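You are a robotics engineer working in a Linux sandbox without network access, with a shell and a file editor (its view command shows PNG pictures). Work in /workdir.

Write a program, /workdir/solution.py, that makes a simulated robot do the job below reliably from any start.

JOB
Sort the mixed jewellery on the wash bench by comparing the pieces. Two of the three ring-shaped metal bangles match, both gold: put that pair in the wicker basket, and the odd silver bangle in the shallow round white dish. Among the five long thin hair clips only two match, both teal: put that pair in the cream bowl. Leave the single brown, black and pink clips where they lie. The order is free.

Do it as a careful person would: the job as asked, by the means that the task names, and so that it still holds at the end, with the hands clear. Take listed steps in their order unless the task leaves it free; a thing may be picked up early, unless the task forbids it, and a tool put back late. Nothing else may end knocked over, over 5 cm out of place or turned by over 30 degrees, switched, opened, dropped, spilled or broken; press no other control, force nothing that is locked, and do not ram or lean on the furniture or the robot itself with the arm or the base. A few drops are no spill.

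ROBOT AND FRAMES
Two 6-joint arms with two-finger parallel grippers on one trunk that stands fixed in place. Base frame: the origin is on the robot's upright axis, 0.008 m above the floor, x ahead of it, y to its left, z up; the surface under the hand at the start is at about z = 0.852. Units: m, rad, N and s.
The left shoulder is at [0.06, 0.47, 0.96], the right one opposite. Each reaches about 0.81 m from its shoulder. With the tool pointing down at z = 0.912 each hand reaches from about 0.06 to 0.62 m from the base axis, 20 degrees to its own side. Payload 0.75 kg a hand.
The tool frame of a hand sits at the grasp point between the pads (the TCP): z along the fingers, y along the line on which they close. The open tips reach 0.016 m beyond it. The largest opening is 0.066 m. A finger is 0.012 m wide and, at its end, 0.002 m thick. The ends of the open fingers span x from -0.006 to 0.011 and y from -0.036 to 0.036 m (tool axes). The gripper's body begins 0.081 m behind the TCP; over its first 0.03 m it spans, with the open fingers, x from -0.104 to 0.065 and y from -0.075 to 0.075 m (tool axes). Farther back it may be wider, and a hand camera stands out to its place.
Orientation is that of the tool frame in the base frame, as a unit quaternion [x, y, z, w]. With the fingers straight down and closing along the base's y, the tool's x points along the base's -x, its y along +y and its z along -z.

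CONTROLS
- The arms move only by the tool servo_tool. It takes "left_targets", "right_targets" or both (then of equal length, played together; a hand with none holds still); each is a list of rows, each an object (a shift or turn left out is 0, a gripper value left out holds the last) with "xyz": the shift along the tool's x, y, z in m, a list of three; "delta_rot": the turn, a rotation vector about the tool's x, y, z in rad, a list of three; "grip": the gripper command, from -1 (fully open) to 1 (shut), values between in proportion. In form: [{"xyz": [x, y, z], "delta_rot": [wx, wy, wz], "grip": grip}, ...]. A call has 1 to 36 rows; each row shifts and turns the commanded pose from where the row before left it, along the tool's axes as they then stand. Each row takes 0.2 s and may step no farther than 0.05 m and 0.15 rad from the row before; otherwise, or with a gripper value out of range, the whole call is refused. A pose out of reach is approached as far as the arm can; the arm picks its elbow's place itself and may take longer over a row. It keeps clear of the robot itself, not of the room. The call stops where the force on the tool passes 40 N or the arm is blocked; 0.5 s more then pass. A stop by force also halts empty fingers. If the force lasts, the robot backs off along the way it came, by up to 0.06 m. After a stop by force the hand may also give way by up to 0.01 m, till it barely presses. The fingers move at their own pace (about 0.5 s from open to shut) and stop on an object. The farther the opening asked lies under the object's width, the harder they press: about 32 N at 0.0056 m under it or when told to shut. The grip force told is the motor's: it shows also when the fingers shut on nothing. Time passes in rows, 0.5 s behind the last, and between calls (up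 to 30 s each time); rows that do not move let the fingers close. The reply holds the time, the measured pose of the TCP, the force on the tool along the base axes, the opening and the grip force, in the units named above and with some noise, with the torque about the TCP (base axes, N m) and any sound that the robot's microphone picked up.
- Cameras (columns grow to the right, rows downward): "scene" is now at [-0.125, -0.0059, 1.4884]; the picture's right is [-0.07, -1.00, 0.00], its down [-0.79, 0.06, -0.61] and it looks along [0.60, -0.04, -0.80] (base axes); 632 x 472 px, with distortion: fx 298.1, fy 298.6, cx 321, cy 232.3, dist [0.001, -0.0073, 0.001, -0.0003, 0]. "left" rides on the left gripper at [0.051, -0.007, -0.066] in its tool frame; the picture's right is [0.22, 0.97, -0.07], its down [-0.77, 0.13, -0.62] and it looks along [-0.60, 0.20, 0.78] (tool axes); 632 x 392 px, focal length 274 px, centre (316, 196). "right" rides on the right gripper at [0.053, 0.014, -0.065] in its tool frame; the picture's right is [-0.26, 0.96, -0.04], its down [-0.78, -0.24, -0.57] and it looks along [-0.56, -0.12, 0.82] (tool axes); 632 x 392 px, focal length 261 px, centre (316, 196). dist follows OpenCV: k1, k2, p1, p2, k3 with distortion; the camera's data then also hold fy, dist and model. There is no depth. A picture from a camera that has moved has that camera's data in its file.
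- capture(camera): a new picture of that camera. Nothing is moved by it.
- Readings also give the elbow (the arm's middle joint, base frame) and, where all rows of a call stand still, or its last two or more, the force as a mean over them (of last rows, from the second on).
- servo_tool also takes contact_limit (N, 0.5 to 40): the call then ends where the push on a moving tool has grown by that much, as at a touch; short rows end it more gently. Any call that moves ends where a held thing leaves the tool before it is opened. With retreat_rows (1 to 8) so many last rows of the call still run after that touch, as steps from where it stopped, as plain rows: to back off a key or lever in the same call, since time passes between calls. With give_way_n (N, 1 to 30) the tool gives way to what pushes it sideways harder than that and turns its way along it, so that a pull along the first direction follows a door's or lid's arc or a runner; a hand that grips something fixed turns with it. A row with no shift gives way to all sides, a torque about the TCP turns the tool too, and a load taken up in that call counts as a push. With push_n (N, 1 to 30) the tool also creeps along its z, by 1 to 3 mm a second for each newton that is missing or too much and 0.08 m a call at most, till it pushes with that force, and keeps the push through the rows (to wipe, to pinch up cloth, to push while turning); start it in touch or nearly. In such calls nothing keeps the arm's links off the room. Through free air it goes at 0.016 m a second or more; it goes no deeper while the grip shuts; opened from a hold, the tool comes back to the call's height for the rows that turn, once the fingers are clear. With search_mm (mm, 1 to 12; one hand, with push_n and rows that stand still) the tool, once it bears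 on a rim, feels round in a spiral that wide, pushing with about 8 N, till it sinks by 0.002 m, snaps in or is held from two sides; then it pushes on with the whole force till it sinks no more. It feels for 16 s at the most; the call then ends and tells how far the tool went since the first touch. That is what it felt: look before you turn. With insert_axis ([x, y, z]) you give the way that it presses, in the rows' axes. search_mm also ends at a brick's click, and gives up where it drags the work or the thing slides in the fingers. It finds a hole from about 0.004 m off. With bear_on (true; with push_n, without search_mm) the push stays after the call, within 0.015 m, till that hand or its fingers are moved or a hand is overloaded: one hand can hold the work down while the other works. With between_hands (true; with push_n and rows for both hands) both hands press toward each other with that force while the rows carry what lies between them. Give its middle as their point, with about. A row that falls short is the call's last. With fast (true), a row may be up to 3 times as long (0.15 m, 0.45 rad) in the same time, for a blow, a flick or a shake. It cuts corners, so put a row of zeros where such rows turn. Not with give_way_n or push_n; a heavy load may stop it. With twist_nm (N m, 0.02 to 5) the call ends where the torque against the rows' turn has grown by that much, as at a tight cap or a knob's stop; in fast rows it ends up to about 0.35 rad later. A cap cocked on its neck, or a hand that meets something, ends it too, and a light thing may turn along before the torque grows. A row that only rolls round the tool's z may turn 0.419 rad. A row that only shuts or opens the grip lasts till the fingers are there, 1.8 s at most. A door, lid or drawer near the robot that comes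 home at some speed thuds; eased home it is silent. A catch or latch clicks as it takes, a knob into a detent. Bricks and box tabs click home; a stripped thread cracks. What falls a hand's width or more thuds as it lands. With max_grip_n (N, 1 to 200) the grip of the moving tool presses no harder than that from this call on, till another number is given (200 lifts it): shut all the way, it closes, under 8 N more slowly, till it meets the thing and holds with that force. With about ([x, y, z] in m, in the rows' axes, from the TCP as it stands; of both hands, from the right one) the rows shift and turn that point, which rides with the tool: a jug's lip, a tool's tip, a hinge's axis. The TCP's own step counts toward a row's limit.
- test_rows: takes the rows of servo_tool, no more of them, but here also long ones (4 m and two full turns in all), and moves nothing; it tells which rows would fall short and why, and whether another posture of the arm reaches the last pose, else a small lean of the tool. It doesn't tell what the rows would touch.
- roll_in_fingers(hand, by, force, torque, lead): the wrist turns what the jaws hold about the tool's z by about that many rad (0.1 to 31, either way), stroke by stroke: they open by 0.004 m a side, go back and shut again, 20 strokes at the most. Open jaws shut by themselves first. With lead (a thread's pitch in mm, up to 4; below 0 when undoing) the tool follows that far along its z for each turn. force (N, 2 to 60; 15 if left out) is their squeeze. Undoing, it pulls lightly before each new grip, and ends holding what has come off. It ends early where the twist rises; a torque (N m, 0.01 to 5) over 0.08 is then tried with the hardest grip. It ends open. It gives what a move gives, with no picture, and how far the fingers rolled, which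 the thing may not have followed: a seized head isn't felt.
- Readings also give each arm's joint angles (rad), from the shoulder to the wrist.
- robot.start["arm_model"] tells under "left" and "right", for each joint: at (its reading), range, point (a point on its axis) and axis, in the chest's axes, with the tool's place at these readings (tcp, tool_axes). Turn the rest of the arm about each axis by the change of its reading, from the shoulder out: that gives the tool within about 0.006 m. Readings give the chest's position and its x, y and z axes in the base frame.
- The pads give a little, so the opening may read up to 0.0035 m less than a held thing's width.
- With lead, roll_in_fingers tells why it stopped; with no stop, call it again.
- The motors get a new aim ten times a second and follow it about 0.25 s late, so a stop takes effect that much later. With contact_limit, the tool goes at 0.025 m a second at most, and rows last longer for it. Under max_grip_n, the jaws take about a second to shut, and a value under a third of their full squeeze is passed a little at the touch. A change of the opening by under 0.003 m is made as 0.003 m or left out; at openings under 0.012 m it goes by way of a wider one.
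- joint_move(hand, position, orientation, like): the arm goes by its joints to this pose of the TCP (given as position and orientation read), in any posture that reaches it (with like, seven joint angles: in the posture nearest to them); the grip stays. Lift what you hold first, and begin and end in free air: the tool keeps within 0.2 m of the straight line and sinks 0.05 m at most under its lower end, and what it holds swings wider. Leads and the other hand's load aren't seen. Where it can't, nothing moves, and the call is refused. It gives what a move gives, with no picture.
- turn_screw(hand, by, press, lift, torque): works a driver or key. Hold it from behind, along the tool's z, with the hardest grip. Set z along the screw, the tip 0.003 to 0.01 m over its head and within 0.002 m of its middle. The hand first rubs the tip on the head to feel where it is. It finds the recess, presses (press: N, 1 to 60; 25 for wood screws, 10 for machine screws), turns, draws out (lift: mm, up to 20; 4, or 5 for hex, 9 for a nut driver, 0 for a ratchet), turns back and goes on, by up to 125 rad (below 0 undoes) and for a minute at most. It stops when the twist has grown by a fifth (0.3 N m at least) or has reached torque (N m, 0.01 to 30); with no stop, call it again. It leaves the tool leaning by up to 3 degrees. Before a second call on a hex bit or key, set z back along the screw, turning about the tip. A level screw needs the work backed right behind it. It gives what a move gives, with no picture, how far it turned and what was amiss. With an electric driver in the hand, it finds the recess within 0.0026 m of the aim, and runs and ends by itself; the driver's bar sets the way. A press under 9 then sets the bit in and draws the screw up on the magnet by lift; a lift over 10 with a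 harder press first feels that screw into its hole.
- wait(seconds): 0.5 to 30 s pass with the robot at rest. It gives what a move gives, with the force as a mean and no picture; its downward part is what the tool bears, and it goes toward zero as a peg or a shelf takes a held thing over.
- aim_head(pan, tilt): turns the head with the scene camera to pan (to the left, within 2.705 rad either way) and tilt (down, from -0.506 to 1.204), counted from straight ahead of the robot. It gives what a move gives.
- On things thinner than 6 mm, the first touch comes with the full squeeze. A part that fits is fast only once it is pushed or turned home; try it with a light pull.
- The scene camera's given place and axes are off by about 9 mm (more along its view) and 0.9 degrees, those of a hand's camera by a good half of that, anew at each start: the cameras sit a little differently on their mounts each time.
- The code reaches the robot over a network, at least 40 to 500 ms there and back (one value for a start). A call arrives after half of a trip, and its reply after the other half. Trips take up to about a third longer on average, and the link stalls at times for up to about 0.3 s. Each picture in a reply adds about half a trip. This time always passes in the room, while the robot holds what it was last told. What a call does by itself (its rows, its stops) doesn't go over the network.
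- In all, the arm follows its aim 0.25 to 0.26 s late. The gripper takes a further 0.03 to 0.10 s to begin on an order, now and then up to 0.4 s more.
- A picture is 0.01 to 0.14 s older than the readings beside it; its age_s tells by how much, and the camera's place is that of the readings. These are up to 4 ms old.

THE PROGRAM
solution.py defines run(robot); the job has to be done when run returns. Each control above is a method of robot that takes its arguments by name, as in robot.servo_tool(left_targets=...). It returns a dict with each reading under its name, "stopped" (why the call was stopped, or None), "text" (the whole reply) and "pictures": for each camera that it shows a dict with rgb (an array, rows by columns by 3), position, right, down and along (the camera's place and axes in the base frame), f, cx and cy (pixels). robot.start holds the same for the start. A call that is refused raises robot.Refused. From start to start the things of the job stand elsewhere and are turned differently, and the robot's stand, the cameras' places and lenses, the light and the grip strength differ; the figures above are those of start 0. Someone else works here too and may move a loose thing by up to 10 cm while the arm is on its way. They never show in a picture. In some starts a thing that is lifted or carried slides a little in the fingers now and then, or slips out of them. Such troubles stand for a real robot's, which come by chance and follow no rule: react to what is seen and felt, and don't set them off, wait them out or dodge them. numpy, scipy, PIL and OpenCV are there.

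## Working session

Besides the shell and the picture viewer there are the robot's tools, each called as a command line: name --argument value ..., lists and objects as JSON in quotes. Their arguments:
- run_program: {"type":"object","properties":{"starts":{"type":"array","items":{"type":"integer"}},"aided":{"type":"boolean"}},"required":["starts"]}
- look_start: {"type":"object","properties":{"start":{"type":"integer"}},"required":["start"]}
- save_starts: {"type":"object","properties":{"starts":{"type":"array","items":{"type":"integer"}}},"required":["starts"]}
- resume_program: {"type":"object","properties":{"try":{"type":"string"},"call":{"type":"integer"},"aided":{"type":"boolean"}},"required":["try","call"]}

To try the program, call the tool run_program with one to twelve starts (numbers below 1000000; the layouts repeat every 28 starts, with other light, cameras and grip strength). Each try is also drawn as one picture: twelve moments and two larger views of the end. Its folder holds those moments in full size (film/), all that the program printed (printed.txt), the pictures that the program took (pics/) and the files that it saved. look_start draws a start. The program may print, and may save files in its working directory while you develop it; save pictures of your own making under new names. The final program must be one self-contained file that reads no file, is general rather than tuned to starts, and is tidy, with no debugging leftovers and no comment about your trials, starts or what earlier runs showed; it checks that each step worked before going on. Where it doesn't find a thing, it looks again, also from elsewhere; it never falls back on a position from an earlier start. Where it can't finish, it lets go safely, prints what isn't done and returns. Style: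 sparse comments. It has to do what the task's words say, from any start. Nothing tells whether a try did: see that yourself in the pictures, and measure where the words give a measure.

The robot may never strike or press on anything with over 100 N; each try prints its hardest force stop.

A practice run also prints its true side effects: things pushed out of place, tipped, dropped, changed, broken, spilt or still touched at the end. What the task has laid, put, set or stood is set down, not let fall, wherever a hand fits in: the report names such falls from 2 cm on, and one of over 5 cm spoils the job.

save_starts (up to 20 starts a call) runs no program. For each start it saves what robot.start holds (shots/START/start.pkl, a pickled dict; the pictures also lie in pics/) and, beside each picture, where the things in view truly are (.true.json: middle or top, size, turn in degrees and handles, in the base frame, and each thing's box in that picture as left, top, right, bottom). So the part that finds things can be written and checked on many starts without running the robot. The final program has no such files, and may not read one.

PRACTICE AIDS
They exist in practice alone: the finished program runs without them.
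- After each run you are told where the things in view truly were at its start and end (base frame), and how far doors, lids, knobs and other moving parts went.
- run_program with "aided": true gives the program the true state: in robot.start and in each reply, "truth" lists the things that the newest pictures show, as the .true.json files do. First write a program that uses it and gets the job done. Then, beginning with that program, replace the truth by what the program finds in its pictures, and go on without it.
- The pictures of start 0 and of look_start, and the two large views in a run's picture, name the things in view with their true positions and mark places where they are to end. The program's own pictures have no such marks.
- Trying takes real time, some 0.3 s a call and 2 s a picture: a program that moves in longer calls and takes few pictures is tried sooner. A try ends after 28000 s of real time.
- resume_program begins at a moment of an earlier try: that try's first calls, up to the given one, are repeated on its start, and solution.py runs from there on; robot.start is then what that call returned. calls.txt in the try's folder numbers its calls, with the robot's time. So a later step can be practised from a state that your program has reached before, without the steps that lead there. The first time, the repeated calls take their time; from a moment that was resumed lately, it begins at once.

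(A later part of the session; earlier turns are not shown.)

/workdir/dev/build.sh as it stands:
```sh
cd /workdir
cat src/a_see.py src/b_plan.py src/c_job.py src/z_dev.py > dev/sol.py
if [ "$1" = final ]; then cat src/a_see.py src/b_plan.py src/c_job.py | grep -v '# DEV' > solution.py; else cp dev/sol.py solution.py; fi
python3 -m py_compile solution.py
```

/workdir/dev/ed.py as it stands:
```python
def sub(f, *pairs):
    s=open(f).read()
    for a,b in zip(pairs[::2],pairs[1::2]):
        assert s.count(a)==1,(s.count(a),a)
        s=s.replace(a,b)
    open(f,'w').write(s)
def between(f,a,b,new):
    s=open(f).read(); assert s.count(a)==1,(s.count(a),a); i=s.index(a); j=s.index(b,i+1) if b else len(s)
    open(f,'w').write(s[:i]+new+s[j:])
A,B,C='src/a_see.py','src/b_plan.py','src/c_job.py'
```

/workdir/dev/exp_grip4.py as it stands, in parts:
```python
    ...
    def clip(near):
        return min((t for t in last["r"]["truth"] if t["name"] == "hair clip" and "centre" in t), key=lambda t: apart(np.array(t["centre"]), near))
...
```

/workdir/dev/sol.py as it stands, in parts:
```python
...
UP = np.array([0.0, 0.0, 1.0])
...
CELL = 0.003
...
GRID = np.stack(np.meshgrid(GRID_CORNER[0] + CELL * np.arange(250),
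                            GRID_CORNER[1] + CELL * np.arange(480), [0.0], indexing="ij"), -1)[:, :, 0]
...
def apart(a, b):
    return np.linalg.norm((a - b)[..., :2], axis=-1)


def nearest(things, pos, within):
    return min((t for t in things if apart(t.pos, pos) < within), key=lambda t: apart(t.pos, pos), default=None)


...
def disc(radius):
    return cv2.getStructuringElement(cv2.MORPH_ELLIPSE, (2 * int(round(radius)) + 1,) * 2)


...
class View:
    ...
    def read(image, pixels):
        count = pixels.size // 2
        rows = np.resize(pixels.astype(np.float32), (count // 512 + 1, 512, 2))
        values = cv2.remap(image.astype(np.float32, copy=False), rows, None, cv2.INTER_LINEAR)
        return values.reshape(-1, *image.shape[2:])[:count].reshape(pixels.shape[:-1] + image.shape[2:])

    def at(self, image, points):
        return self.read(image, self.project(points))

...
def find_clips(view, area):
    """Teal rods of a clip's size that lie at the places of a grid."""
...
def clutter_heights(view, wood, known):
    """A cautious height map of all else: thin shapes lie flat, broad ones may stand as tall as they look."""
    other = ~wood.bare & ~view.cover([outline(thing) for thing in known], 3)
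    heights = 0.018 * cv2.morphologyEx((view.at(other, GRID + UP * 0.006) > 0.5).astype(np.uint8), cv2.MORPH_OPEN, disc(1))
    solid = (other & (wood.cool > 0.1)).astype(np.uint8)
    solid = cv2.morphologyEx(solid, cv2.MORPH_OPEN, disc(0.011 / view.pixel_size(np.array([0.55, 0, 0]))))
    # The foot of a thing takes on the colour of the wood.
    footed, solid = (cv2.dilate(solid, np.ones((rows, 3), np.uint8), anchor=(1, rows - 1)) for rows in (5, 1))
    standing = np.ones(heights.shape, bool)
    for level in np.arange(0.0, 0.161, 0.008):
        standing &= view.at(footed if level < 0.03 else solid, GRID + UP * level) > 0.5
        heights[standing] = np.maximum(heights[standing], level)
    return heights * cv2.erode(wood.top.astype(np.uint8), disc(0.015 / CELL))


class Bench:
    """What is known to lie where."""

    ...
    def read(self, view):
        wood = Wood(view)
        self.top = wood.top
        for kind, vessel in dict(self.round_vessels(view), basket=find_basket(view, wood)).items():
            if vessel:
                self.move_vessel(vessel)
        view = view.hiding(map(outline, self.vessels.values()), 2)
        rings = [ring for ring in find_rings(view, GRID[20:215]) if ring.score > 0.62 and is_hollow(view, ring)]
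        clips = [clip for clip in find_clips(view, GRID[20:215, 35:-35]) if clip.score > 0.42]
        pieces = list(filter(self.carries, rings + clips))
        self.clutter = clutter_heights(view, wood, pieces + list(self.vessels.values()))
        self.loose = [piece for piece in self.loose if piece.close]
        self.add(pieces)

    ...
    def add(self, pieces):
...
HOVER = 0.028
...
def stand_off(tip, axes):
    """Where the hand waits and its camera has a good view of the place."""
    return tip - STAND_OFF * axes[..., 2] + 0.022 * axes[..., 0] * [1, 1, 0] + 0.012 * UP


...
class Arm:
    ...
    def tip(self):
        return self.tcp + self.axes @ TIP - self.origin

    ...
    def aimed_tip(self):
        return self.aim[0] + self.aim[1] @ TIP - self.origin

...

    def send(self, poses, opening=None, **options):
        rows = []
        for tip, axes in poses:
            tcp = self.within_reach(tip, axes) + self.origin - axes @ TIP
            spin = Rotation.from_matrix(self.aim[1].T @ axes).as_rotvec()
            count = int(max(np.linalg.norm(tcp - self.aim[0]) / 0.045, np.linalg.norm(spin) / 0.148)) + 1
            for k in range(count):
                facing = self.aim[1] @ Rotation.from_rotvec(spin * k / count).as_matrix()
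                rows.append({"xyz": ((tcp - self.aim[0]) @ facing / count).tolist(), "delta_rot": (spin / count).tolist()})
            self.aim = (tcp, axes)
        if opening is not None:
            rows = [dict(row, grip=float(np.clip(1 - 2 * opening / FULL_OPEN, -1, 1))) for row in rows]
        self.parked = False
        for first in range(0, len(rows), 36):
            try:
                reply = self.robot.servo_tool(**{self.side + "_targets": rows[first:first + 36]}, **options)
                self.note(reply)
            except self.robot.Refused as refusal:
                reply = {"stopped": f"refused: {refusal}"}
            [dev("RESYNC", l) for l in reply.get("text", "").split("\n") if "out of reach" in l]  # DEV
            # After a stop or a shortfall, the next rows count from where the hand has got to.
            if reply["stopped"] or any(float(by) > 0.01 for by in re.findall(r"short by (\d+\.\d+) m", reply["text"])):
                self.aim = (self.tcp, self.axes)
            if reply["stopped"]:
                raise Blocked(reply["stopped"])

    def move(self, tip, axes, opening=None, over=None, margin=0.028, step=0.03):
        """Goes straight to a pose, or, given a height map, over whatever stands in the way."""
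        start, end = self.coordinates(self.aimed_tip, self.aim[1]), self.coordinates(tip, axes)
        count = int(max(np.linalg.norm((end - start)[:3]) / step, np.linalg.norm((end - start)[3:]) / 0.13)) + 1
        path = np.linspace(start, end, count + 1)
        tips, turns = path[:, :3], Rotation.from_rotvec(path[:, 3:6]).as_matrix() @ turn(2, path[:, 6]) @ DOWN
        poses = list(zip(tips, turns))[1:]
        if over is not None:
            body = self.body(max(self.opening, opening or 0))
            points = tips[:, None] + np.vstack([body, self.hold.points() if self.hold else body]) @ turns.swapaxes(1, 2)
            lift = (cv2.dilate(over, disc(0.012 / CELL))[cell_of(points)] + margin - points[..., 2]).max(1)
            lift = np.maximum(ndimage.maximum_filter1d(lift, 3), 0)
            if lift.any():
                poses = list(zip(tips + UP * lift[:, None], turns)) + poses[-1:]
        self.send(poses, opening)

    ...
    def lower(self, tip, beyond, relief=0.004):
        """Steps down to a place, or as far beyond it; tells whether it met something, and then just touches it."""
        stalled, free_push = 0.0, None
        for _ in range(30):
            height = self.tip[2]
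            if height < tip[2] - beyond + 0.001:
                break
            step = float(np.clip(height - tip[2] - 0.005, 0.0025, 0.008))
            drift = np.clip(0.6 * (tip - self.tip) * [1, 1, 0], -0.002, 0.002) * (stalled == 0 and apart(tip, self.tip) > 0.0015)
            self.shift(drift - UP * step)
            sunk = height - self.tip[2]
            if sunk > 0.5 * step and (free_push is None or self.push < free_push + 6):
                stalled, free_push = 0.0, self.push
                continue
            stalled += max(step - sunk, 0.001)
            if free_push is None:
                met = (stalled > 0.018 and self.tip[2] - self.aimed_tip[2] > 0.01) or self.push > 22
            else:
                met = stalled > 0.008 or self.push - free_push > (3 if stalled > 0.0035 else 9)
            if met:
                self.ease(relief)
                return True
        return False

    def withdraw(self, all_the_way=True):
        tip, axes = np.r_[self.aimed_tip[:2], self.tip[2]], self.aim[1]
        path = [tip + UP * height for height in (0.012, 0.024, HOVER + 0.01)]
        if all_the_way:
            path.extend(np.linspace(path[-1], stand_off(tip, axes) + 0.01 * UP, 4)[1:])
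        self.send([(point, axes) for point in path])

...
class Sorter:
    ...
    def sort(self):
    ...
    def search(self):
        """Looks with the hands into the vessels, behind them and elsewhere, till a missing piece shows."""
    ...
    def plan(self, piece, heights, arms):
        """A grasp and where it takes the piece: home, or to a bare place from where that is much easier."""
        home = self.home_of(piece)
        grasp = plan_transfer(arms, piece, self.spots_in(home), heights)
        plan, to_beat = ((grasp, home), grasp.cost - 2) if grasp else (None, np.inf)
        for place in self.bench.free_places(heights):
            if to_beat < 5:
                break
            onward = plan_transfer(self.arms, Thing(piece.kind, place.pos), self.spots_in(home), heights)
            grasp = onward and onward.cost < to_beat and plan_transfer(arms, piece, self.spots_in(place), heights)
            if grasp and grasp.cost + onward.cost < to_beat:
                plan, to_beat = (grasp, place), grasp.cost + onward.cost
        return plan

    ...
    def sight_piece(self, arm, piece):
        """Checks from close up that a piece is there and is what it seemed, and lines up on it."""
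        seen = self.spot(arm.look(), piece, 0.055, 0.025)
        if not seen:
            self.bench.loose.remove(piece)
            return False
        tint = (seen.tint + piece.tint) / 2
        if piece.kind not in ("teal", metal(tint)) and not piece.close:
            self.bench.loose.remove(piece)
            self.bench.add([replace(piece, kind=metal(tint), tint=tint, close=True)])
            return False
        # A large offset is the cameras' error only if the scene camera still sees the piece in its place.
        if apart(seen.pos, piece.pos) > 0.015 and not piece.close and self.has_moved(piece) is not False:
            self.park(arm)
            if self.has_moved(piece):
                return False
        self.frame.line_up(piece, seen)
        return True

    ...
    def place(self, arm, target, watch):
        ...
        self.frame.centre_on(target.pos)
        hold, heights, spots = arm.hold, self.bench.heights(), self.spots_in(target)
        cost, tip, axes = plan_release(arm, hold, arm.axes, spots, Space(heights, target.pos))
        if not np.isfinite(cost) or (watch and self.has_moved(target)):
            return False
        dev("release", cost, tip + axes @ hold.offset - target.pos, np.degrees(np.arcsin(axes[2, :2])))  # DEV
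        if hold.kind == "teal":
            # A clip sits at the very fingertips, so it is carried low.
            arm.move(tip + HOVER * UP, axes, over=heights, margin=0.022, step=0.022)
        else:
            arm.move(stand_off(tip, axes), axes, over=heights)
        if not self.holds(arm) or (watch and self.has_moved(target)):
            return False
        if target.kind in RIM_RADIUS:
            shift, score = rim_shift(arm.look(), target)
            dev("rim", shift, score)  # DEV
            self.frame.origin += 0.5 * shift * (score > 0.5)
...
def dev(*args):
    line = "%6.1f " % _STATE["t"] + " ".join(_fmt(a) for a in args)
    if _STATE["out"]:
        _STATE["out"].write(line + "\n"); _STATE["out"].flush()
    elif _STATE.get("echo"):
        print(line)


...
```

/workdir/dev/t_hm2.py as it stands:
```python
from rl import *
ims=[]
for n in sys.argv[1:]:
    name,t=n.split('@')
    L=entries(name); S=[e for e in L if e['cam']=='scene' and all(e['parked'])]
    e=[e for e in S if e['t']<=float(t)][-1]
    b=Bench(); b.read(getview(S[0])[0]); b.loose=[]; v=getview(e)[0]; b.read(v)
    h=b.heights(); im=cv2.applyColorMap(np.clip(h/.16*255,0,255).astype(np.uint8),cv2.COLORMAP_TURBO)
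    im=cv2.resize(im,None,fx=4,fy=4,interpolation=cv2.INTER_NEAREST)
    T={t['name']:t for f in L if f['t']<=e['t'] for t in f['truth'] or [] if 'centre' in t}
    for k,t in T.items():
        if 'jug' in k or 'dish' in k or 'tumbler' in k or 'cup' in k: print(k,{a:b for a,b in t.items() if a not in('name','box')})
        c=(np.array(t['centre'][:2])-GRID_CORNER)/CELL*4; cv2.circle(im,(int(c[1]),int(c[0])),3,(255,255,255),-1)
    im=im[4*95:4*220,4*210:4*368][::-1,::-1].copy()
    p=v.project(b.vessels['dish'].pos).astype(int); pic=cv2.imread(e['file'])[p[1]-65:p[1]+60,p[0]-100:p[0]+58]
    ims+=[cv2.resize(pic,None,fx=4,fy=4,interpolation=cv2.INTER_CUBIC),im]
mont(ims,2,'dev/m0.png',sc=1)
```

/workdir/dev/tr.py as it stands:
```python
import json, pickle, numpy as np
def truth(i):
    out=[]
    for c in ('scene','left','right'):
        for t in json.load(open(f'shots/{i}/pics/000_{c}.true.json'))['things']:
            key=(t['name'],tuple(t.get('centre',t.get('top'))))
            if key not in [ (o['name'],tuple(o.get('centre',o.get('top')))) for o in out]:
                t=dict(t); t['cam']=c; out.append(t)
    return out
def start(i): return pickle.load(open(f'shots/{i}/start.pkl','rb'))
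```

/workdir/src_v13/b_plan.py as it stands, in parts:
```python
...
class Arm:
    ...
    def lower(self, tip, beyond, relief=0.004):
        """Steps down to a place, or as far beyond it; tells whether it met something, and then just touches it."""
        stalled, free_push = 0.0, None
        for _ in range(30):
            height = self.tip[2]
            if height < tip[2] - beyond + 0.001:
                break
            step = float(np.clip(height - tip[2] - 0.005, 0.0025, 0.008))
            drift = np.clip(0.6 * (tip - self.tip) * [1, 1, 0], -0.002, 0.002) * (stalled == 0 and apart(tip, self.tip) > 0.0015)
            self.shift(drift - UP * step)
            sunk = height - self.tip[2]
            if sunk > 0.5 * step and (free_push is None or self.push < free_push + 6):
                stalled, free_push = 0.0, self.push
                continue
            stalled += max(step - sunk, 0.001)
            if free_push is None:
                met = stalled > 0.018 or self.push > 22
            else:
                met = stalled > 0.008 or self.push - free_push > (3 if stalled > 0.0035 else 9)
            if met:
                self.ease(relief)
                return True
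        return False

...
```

View /workdir/dev/m0.png

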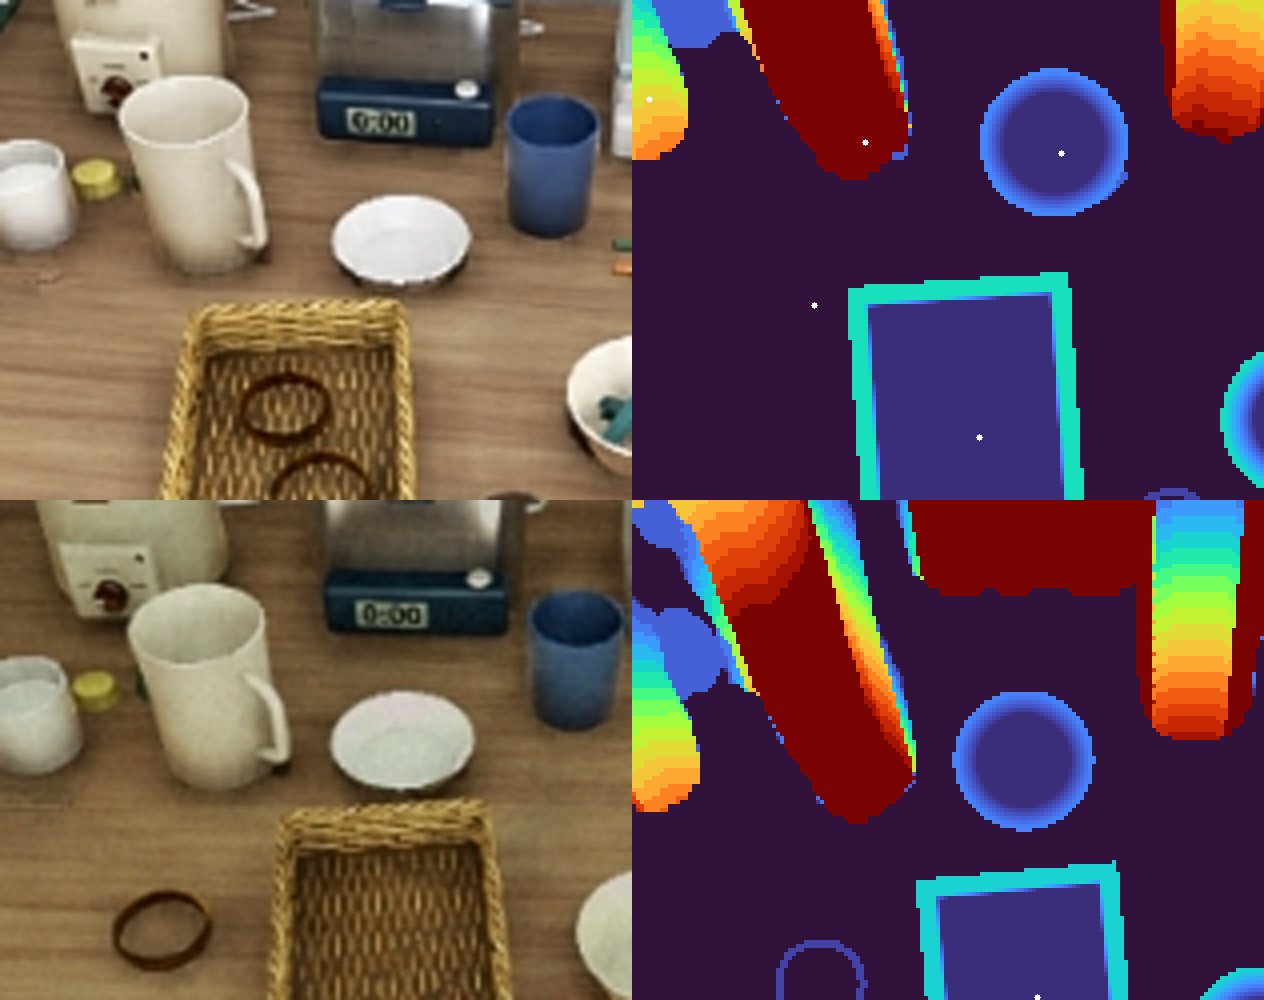

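```bash
cd /workdir && python3 - <<'E'
import sys; sys.path.insert(0,'dev')
from ed import *
sub(A,'''        heights[standing] = np.maximum(heights[standing], level)
    return heights''','''        heights[standing] = np.maximum(heights[standing], level)
    # Tall crockery may have a handle that juts out beyond its foot.
    pale = view.at(other & (view.blue > np.median(view.blue[wood.bare]) + 0.4), GRID + UP * 0.08) > 0.5
    crockery = cv2.morphologyEx((standing & pale).astype(np.uint8), cv2.MORPH_OPEN, disc(0.015 / CELL))
    heights = np.maximum(heights, 0.11 * cv2.dilate(cv2.dilate(crockery, disc(0.045 / CELL)) * pale, disc(2)))
    return heights''')
sub(B,'''    def send(self, poses''','''    def sag(self, tips):
        """How far below a path the hand trails: more the farther out it is, but not while it reaches outward."""
        radius = apart(tips + self.origin, self.shoulder)
        return 0.08 * radius ** 3 * np.clip(1 - (radius - np.minimum.accumulate(radius)) / 0.08, 0, 1)

    def send(self, poses''',
'''            lift = np.maximum(ndimage.maximum_filter1d(lift, 3), 0)''','''            lift = np.maximum(ndimage.maximum_filter1d(lift, 3) + self.sag(tips), 0)''',
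'''        path = [tip + UP * height for height in (0.012, 0.024, HOVER + 0.01)]
        if all_the_way:
            path.extend(np.linspace(path[-1], stand_off(tip, axes) + 0.01 * UP, 4)[1:])''',
'''        sag = max(self.sag(tip[None])[0], 0.01)
        path = [tip + UP * (HOVER + sag) * part / 3 for part in (1, 2, 3)]
        if all_the_way:
            path.extend(np.linspace(path[-1], stand_off(tip, axes) + sag * UP, 4)[1:])''')
E
sh dev/build.sh && python3 dev/t_hm2.py 26:103@250 26:62@20 2>&1 | tail -1; sh dev/lg.sh 26 101 0 400 a | grep -n "touch" ; cat dev/lg.sh
```

```text
water jug {'centre': [0.653, 0.209, 0.931], 'size': [0.134, 0.094, 0.125], 'yaw': -135.0, 'tilt': 0, 'foot_top_z': [0.868, 0.993]}
37: 32.7 touch [ 0.0002 -0. 0.0034]
100: 95.2 touch [ 0.0003 -0.0013 0.0015]
169: 160.0 touch [-0.0006 0.0005 0.0009]
228: 215.1 touch [-0.0009 0.0005 0.0104]
273: 271.1 touch [-0. -0.0002 -0.0005]
332: 334.2 touch [0.0005 0.0006 0.0202]
359: 369.6 touch [0.0012 0.0014 0.003 ]
# lg.sh run start from to [all]
f=$(printf 'runs/%03d_start%s/dev.txt' $1 $2)
if [ -n "$5" ]; then awk -v a=$3 -v b=$4 '$1>=a && $1<=b' $f | sed 's/ elb [0-9.]*//; s/  */ /g' | cut -c1-150
else awk -v a=$3 -v b=$4 '$1>=a && $1<=b' $f | grep -v '    \.\|scene$\|line_up\| survey\| ncc\|calibrate' | sed 's/ k1.00//g; s/  */ /g' | cut -c1-190; fi
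```

View /workdir/dev/m0.png

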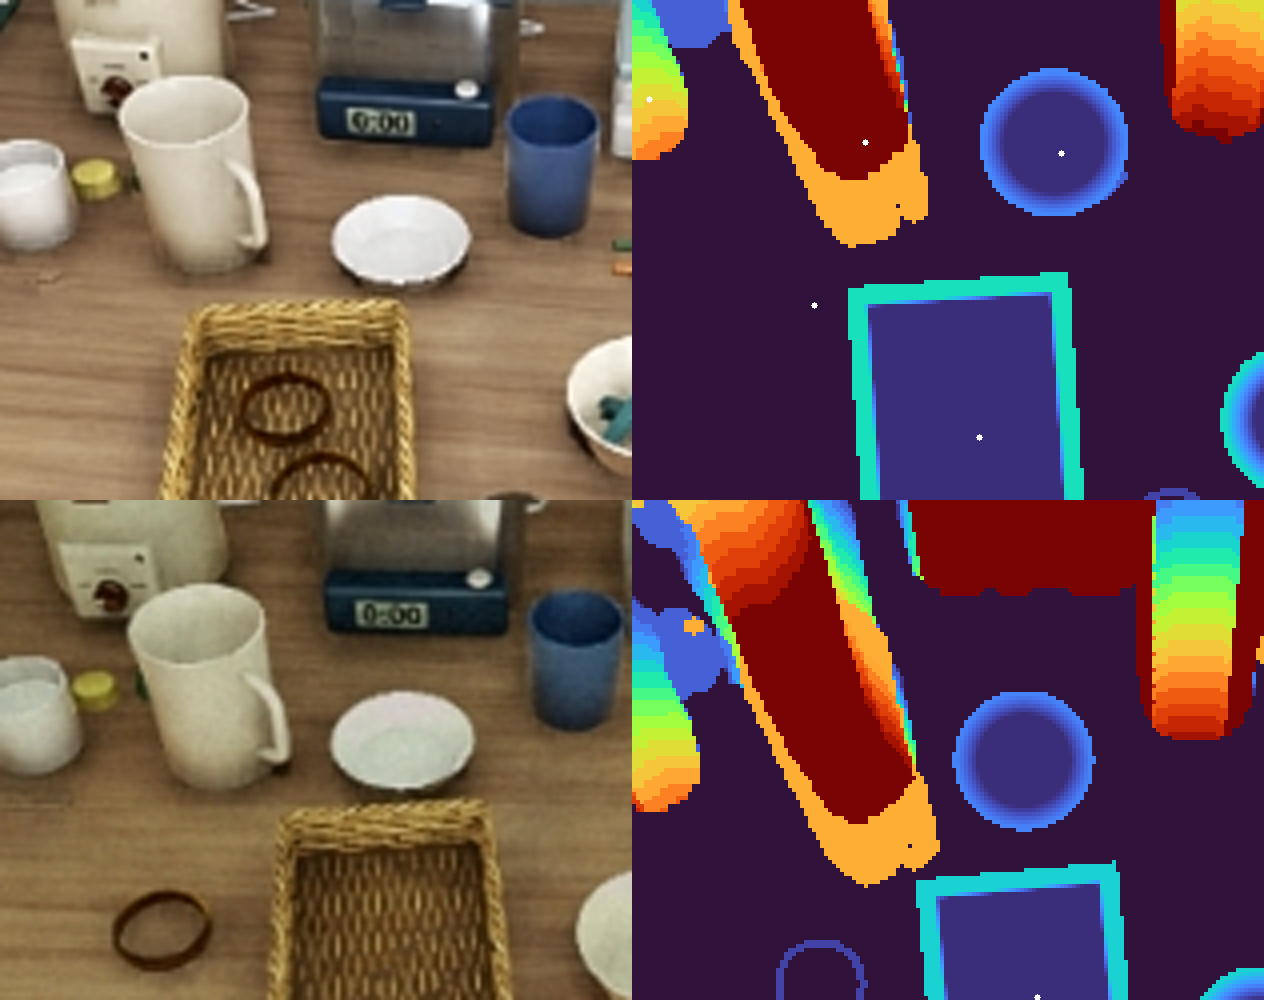

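```bash
cd /workdir && sh dev/lg.sh 26 101 203 222 a | cut -c1-120; echo; sh dev/lg.sh 26 101 322 336 a | cut -c1-120; cat dev/t_stage.py
```

```text
 204.1 . r 4 [ 0.5059 -0.2273 0.8959] lag [-2.4 2.6 3.5] F [-7.2, -4.0, 3.4] 0.0317 
 205.2 . r 1 [ 0.5087 -0.2309 0.8937] lag [-2.1 1.7 1.3] F [-14.5, -8.1, -0.2] 0.0317 
 205.2 pic 29 right {clip 0.542,-0.245,-0.001 y19 t0} {clip 0.488,-0.343,-0.001 y-154 t0}
 205.2 spot <teal 0.533,-0.243,0.000 y20 k1.00 s0.69 t-0.04>
 205.2 line_up [-0.0057 0.0009 0. ] [-0.0088 0.0103 0.8619]
 206.9 . r 1 [ 0.5086 -0.2345 0.8916] lag [-0.7 2.6 -5.9] F [12.9, 9.2, 4.2] 0.0317 
 208.0 . r 1 [ 0.5081 -0.2353 0.891 ] lag [ 0.4 2.8 -9.2] F [15.5, 10.3, 0.7] 0.0317 
 208.0 pic 30 right {clip 0.544,-0.240,-0.001 y19 t0} {clip 0.490,-0.338,-0.001 y-154 t0}
 208.0 spot <teal 0.535,-0.239,0.000 y19 k1.00 s0.65 t-0.04>
 208.0 line_up [-0.0051 0.0004 0. ] [-0.0083 0.0099 0.8619]
 209.7 . r 1 [ 0.5074 -0.2356 0.8904] lag [-0.1 2.5 -9.8] F [16.3, 9.4, 1.5] 0.0317 
 210.8 . r 1 [ 0.5065 -0.236 0.8851] lag [-1. 2. -7.1] F [16.1, 10.4, 2.9] 0.0317 
 211.9 . r 1 [ 0.5058 -0.2362 0.8788] lag [-1.8 1.8 -5.4] F [13.7, 9.3, 1.5] 0.0317 
 213.0 . r 1 [ 0.5072 -0.2361 0.8755] lag [-1.5 1.5 -0.6] F [9.4, 6.4, 2.8] 0.0317 
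 214.0 . r 1 [ 0.5087 -0.2353 0.8745] lag [-0.1 2.2 4.5] F [5.5, 4.2, 6.0] 0.0317 
 215.1 . r 1 [ 0.5066 -0.235 0.8748] lag [-2. 0.2 -3.7] F [-16.0, -9.5, -3.1] 0.0317 
 215.1 touch [-0.0009 0.0005 0.0104]
 217.0 . r 2 [ 0.5076 -0.2343 0.8756] lag [-1. 0.8 -2.9] F [1.2, 1.9, 1.0] 0.0187 
 218.0 . r 1 [ 0.508 -0.2341 0.8755] lag [-0.7 1. -0.5] F [-9.0, -4.7, -0.7] 0.0187 
 219.1 . r 1 [ 0.5081 -0.2341 0.8755] lag [-0.6 1. 2. ] F [2.2, 1.4, 3.0] 0.0187 
 220.2 . r 1 [ 0.509 -0.2336 0.875 ] lag [0.3 1.5 4. ] F [6.9, 2.7, 5.5] 0.0187 
 221.3 . r 1 [ 0.5094 -0.2332 0.8745] lag [0.6 1.8 6. ] F [4.7, 2.8, 6.3] 0.0187 

 323.1 . r 4 [ 0.5587 -0.1409 0.8952] lag [-2.6 -1.3 5. ] F [-19.5, -13.4, -1.3] 0.026 
 324.1 . r 1 [ 0.5626 -0.1381 0.895 ] lag [-1.3 0.1 4.8] F [-21.5, -14.6, -3.8] 0.026 
 325.2 . r 1 [ 0.5627 -0.1387 0.895 ] lag [0.1 1.1 1.9] F [-10.3, -7.3, -2.3] 0.026 
 326.4 . r 1 [ 0.563 -0.1395 0.8952] lag [ 1.8 1.3 -0.4] F [9.5, 7.5, 2.0] 0.026 
 326.4 pic 42 right {ngle 0.558,-0.128,0.001 y-26 t0}
 326.4 spot <silver 0.558,-0.127,0.001 y0 k1.00 s0.79 t0.30>
 326.4 line_up [-0.0003 -0.0004 -0.0003] [-0.0028 0.0094 0.8616]
 328.1 . r 1 [ 0.5627 -0.1437 0.8913] lag [ 1. 1.1 -6.7] F [16.9, 12.0, 0.7] 0.026 
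 328.1 pic 43 right {ngle 0.556,-0.124,-0.001 y-26 t0}
 328.1 spot <silver 0.556,-0.123,0.001 y0 k1.00 s0.78 t0.31>
 328.1 line_up [-0.0001 -0.0006 0.0003] [-0.0027 0.0091 0.8623]
 329.9 . r 1 [ 0.5626 -0.1437 0.8912] lag [ 0.9 1.1 -6.8] F [15.9, 12.2, 1.5] 0.026 
 330.9 . r 1 [ 0.5623 -0.1441 0.8866] lag [ 0.6 0.7 -3.4] F [15.5, 11.3, 3.0] 0.026 
 332.0 . r 1 [ 0.5643 -0.1432 0.8862] lag [1.5 1.1 4.2] F [5.7, 4.4, 4.3] 0.026 
 333.1 . r 1 [ 0.5654 -0.1421 0.8841] lag [ 2.5 2.1 10.1] F [5.3, 3.7, 5.9] 0.026 
 334.2 . r 1 [ 0.5644 -0.143 0.8842] lag [-0.9 -0.9 -3.9] F [-12.8, -8.7, -4.1] 0.026 
 334.2 touch [0.0005 0.0006 0.0202]
 335.2 . r 1 [ 0.563 -0.1434 0.8871] lag [-1.2 -0.3 -3.1] F [-12.6, -9.2, -4.4] 0.026 
# direct against staged cost for the silver bangle
from rl import *
from tr import start
import time,re
from multiprocessing import Pool
class R: pass
def check(name):
    cv2.setNumThreads(1)
    L=entries(name)
    t=[float(l.split()[0]) for l in open(rundir(name)+'/dev.txt') if ' grasp <silver' in l]
    if not t: return name,
    e=[e for e in L if e['cam']=='scene' and all(e['parked']) and e['t']<=t[0]+.06][-1]
    r=R(); r.start=start(0); s=Sorter(r); b=s.bench
    b.read(getview([e for e in L if e['cam']=='scene' and all(e['parked'])][0])[0]); b.loose=[]
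    b.read(getview(e)[0])
    p=[p for p in b.loose if p.kind!='teal']
    if not p: return name,
    p=p[0]; p.kind='silver'; h=b.heights(without=p); home=s.home_of(p)
    t0=time.time()
    g=plan_transfer(s.arms,p,s.spots_in(home),h)
    out='%s %s direct %s'%(name,p.pos[:2].round(2),g and '%s p%d %.1f'%(g.arm.side[0],np.degrees(g.hold.pitch),g.cost))
    out+=' %.1fs'%(time.time()-t0)
    res=[]
    for place in b.free_places(h):
        g2=plan_transfer(s.arms,Thing('silver',place.pos),s.spots_in(home),h)
        g1=g2 and plan_transfer(s.arms,p,s.spots_in(place),h)
        if g1: res.append((g1.cost+g2.cost,'%s %s p%d %.1f + %s p%d %.1f'%(place.pos[:2].round(2),g1.arm.side[0],np.degrees(g1.hold.pitch),g1.cost,g2.arm.side[0],np.degrees(g2.hold.pitch),g2.cost)))
    return out,'|',min(res)[1] if res else None,'%.1fs'%(time.time()-t0)
if __name__=='__main__':
    for r in Pool(2).map(check,sys.argv[1:]): print(*r)
```

```bash
cd /workdir && cat > dev/t_lag.py <<'E'
import glob,re,numpy as np
rows=[]
for f in sorted(glob.glob('runs/0[12]*/dev.txt')):
    if int(f[5:8])<17: continue
    L=open(f).read().split('\n')
    for i,l in enumerate(L):
        if ' touch ' in l:
            seq=[]
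            j=i-1
            while '    . ' in L[j]:
                n=[float(x) for x in re.findall(r'-?\d+\.?\d*(?:e-\d+)?',L[j][13:])]
                seq.append(n); j-=1
            seq=np.array([s[:11] for s in seq[::-1]])[:-1]
            if len(seq)<3: continue
            z=seq[:,3]*1000; lag=seq[:,6]; aim=z-lag
            step=-np.diff(aim); sunk=-np.diff(z)
            free=np.flatnonzero(sunk>.5*step)
            err=float(re.findall(r'-?\d+\.?\d*(?:e-\d+)?',l[8:])[2])*1000
            side=L[i-1].split()[2]
            r=np.hypot(seq[-1,1]-.06,seq[-1,2]-(.47 if side=='l' else -.47))
            rows.append((r,lag[free[-1]+1] if len(free) else np.nan,lag[-1],err,seq[-1,9],f[5:-8],l[:6]))
A=np.array([r[:5] for r in rows])
print(len(A))
for lo,hi in((.2,.4),(.4,.5),(.5,.6),(.6,.8)):
    m=(A[:,0]>=lo)&(A[:,0]<hi)&(A[:,3]<7)
    print(lo,hi,m.sum(),'free lag',np.nanquantile(A[m,1],[0,.05,.25,.5,.75,.95,1]).round(1),'end lag',np.quantile(A[m,2],[0,.05,.25,.5,.75,.95,1]).round(1),'F',np.quantile(A[m,4],[0,.5,1]))
for r in rows:
    if r[3]>=7: print(np.round(r[:5],2),*r[5:])
E
python3 dev/t_lag.py
```

```text
240
0.2 0.4 87 free lag [0.9 2.4 5.  6.1 6.8 7.9 8.9] end lag [ 5.8  6.9  8.6  9.9 11.  12.  13.8] F [13.9 21.2 32.6]
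0.4 0.5 76 free lag [-2.3  1.8  5.3  6.   6.9  7.9 10.7] end lag [ 3.6  6.8  9.5 10.6 11.5 12.7 15.4] F [11.   17.55 22.6 ]
0.5 0.6 36 free lag [-11.    4.4   5.9   7.2   7.8  10.3  12. ] end lag [-6.1  8.4 10.8 11.6 12.6 15.1 16.7] F [ 8.7 13.  17.6]
0.6 0.8 29 free lag [-20.9 -10.1  -1.3   4.5   6.7   9.4  11.3] end lag [-10.9  -4.3   4.2  10.   12.5  16.3  17.1] F [ 5.3 10.1 14.7]
[ 0.48 -1.7   9.5  12.5   6.  ] 017_start17  344.7
[ 0.67   nan -3.   17.6   4.4 ] 018_start16  304.2
[ 0.69   nan -2.9  10.2   3.4 ] 018_start16  332.4
[ 0.4  6.9 11.6 10.9 17.8] 018_start18  126.7
[ 0.7  6.3 12.9  7.   9.5] 018_start20  215.8
[ 0.69  2.3   7.5  17.8   6.7 ] 018_start26  329.0
[ 0.71   nan -2.2   8.    3.4 ] 019_start39  303.0
[ 0.68   nan -1.4  17.1   2.7 ] 022_start44  203.1
[ 0.51 -5.4   4.5  10.4   6.  ] 026_start101  215.1
[ 0.6 -3.4 10.1 20.2  5.9] 026_start101  334.2
[ 0.59 -6.2   5.2  20.2   5.7 ] 026_start101  430.5
[ 0.69   nan 13.5  11.6  18.1 ] 026_start44  231.1
```

```bash
cd /workdir && cat dev/tr.py | head -30; cat dev/t_all.py | head -60; grep -h "survey" runs/026_start71/dev.txt | sed -n '1p;8p' | cut -c1-700
```

```text
import json, pickle, numpy as np
def truth(i):
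    out=[]
    for c in ('scene','left','right'):
        for t in json.load(open(f'shots/{i}/pics/000_{c}.true.json'))['things']:
            key=(t['name'],tuple(t.get('centre',t.get('top'))))
            if key not in [ (o['name'],tuple(o.get('centre',o.get('top')))) for o in out]:
                t=dict(t); t['cam']=c; out.append(t)
    return out
def start(i): return pickle.load(open(f'shots/{i}/start.pkl','rb'))
from rl import *
import os
from multiprocessing import Pool
def check(job):
    cv2.setNumThreads(1)
    name,pic,T=job
    v=View(pic,-UP*.86); b=Bench(); b.read(v)
    P=[t for t in T if t['name'] in('hair clip','bangle') and 'centre' in t]
    out=[]
    for p in b.loose:
        d=min(apart(p.pos,np.array(t['centre'])) for t in P if (t['name']=='bangle')==(p.kind!='teal'))
        out.append('%s%.2f%s'%(p.kind[0],p.score,'' if d<.04 else ' FP'+sol._fmt(p)))
    return name,len(b.vessels),len(out),' '.join(out)
if __name__=='__main__':
    jobs=[]
    for a in sys.argv[1:]:
        if a=='shots':
            for s in sorted(map(int,os.listdir('shots'))):
                st=pickle.load(open(f'shots/{s}/start.pkl','rb'))
                T=json.load(open(glob.glob(f'shots/{s}/pics/*scene*.true.json')[0]))
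                jobs.append((s,st['pictures']['scene'],T if isinstance(T,list) else T.get('things',T)))
        else:
            e=[e for e in entries(a) if e['cam']=='scene'][0]; jobs.append((a,getview(e)[1],e['truth']))
    for r in Pool(4).map(check,jobs): print(*r)
   7.2 survey <bowl 0.444,-0.096,0.000 y0 k0.99 s0.92 t-0.06> <dish 0.602,0.061,0.000 y0 k0.99 s0.97 t0.00> <basket 0.389,0.102,-0.000 y-6 k1.02 s0.57 t0.00> <gold 0.317,0.262,0.000 y0 k1.00 s0.92 t-0.51> <gold 0.461,0.297,0.000 y0 k1.00 s0.85 t-0.43> <silver 0.576,-0.039,0.000 y0 k1.00 s0.79 t-0.01> <teal 0.501,-0.285,0.000 y130 k1.00 s0.79 t-0.13> <teal 0.648,-0.621,0.000 y97 k1.00 s0.48 t0.07> <teal 0.672,-0.625,0.000 y98 k1.00 s0.45 t0.05>
 282.3 survey <bowl 0.443,-0.095,0.000 y0 k0.99 s0.89 t-0.03> <dish 0.602,0.061,0.000 y0 k0.99 s0.97 t0.00> <basket 0.389,0.102,-0.000 y-6 k1.02 s0.59 t0.00> <teal 0.671,-0.626,0.000 y98 k1.00 s0.50 t0.06> <teal 0.646,-0.622,0.000 y95 k1.00 s0.47 t0.04>
```

```bash
cd /workdir && python3 - <<'E'
import sys,os,json,glob,numpy as np
sys.path.insert(0,'dev')
from tr import *
D=[]
for s in sorted(map(int,os.listdir('shots'))):
    T=truth(s)
    V=[np.array(t['centre']) for t in T if t['name'] in('salts bowl',) and 'centre' in t]
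    C=[np.array(t['centre']) for t in T if t['name']=='hair clip' and 'centre' in t]
    if V: D.append(max(np.linalg.norm((c-V[0])[:2]) for c in C))
print(np.round(sorted(D),2))
E
python3 - <<'E'
import sys; sys.path.insert(0,'/workdir/dev')
import os; os.chdir('/workdir')
from ed import *
sub(B,'''                met = (stalled > 0.018 and self.tip[2] - self.aimed_tip[2] > 0.01) or self.push > 22
''','''                met = stalled > 0.018 or self.push > 22
''','''            if met:
''','''            # The joints' friction stalls the hand too, but without much push.
            if met and (self.push > 8 or self.tip[2] - self.aimed_tip[2] > 0.012):
''')
sub(C,'''        if not seen:
            self.bench.loose.remove(piece)
            return False''','''        if not seen:
            self.bench.loose.remove(piece)
            self.failures.append(piece.pos)
            return False''',
'margin=0.022, step=0.022','margin=0.016, step=0.022')
E
```

```text
[0.23 0.43 0.44 0.46 0.47 0.47 0.48 0.48 0.48 0.5  0.51 0.51 0.52 0.53
 0.53 0.53 0.54 0.54 0.55 0.55 0.55 0.55 0.56 0.56 0.58 0.6  0.6  0.61]
```

```bash
cd /workdir && python3 - <<'E'
import glob,re,numpy as np
R=[]
for f in sorted(glob.glob('runs/0[12]*/dev.txt')):
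    if int(f[5:8])<17: continue
    for l in open(f):
        if ' survey ' in l:
            b=re.search(r'<bowl (\S+?),(\S+?),',l)
            if not b: continue
            b=np.array(b.groups(),float)
            for m in re.finditer(r'<teal (\S+?),(\S+?),\S+ \S+ \S+ s(\S+)',l):
                v=np.array(m.groups(),float); R.append((np.linalg.norm(v[:2]-b),v[2],v[0],v[1],f[5:-8]))
R.sort(reverse=True)
seen=set()
for r in R:
    if r[4] not in seen and r[0]>.27: seen.add(r[4]); print(np.round(r[:4],2),r[4])
E
```

```text
[ 0.58  0.5   0.67 -0.63] 026_start71
[ 0.55  0.52  0.53 -0.63] 019_start34
[ 0.54  0.56  0.51 -0.61] 022_start62
[ 0.27  0.79  0.32 -0.33] 018_start16
```

```bash
cd /workdir && python3 - <<'E'
import sys; sys.path.insert(0,'dev')
from ed import *
sub(A,'''        clips = [clip for clip in find_clips(view, GRID[20:215, 35:-35]) if clip.score > 0.42]
''','''        clips = [clip for clip in find_clips(view, GRID[20:215, 35:-35])
                 if clip.score > (0.42 if nearest(self.vessels.values(), clip.pos, 0.4) else 0.65)]
''')
E
sh dev/build.sh; nproc; ls -d runs/026*; time python3 dev/t_stage.py 26:62 26:47 26:103 26:101 26:44 26:71 22:39 22:43 19:41 19:38 18:22 18:14 19:54 19:29
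```

```text
2
runs/026_start101
runs/026_start103
runs/026_start44
runs/026_start47
runs/026_start59
runs/026_start60
runs/026_start62
runs/026_start63
runs/026_start71
runs/026_start82
26:62 [ 0.5  -0.19] direct r p47 8.7 0.6s | [ 0.29 -0.19] r p0 0.1 + l p41 5.7 6.5s
26:47 [ 0.54 -0.08] direct l p47 9.6 0.6s | [ 0.35 -0.02] r p20 1.0 + l p41 5.0 8.1s
26:103 [ 0.56 -0.09] direct l p47 19.1 0.7s | [ 0.36 -0.02] r p20 1.0 + l p41 7.2 7.9s
26:101 [ 0.56 -0.12] direct r p47 7.5 0.5s | [ 0.34 -0.03] r p20 0.7 + l p28 5.5 6.0s
26:44 [ 0.55 -0.03] direct l p41 4.8 0.6s | [ 0.3  -0.01] r p35 1.5 + l p28 3.6 11.4s
26:71 [ 0.57 -0.04] direct l p41 9.6 0.7s | [ 0.38 -0.2 ] r p35 2.7 + l p47 7.6 10.6s
22:39 [ 0.51 -0.11] direct l p41 10.5 0.7s | [0.29 0.21] l p47 4.6 + l p28 3.7 9.6s
22:43 [ 0.6  -0.03] direct l p47 12.0 0.7s | [ 0.39 -0.2 ] r p41 3.5 + l p47 9.4 10.8s
19:41 [ 0.52 -0.1 ] direct r p47 11.6 0.6s | [ 0.29 -0.38] r p10 0.7 + r p41 10.8 10.2s
19:38 [ 0.56 -0.07] direct l p47 10.6 0.7s | [ 0.35 -0.04] r p20 2.1 + l p35 4.7 9.4s
18:22 [ 0.55 -0.12] direct r p47 10.3 0.6s | [ 0.35 -0.21] r p20 0.3 + r p47 10.4 7.4s
18:14 [ 0.53 -0.12] direct r p47 7.7 0.6s | [ 0.37 -0.23] r p10 0.4 + r p47 7.5 5.2s
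19:54 [0.56 0.02] direct l p35 4.6 0.6s | [0.39 0.37] l p35 1.4 + l p20 3.2 9.8s
19:29 [ 0.53 -0.11] direct r p41 9.1 0.6s | [ 0.29 -0.28] r p10 0.5 + r p41 8.8 9.7s
real	1m22.578s
user	2m23.016s
sys	0m4.314s
```

```bash
cd /workdir && python3 - <<'E'
import sys; sys.path.insert(0,'dev')
from ed import *
sub(C,'grasp.cost - 2)','grasp.cost - 3)')
E
sh dev/build.sh
```

```text
(no output)
```

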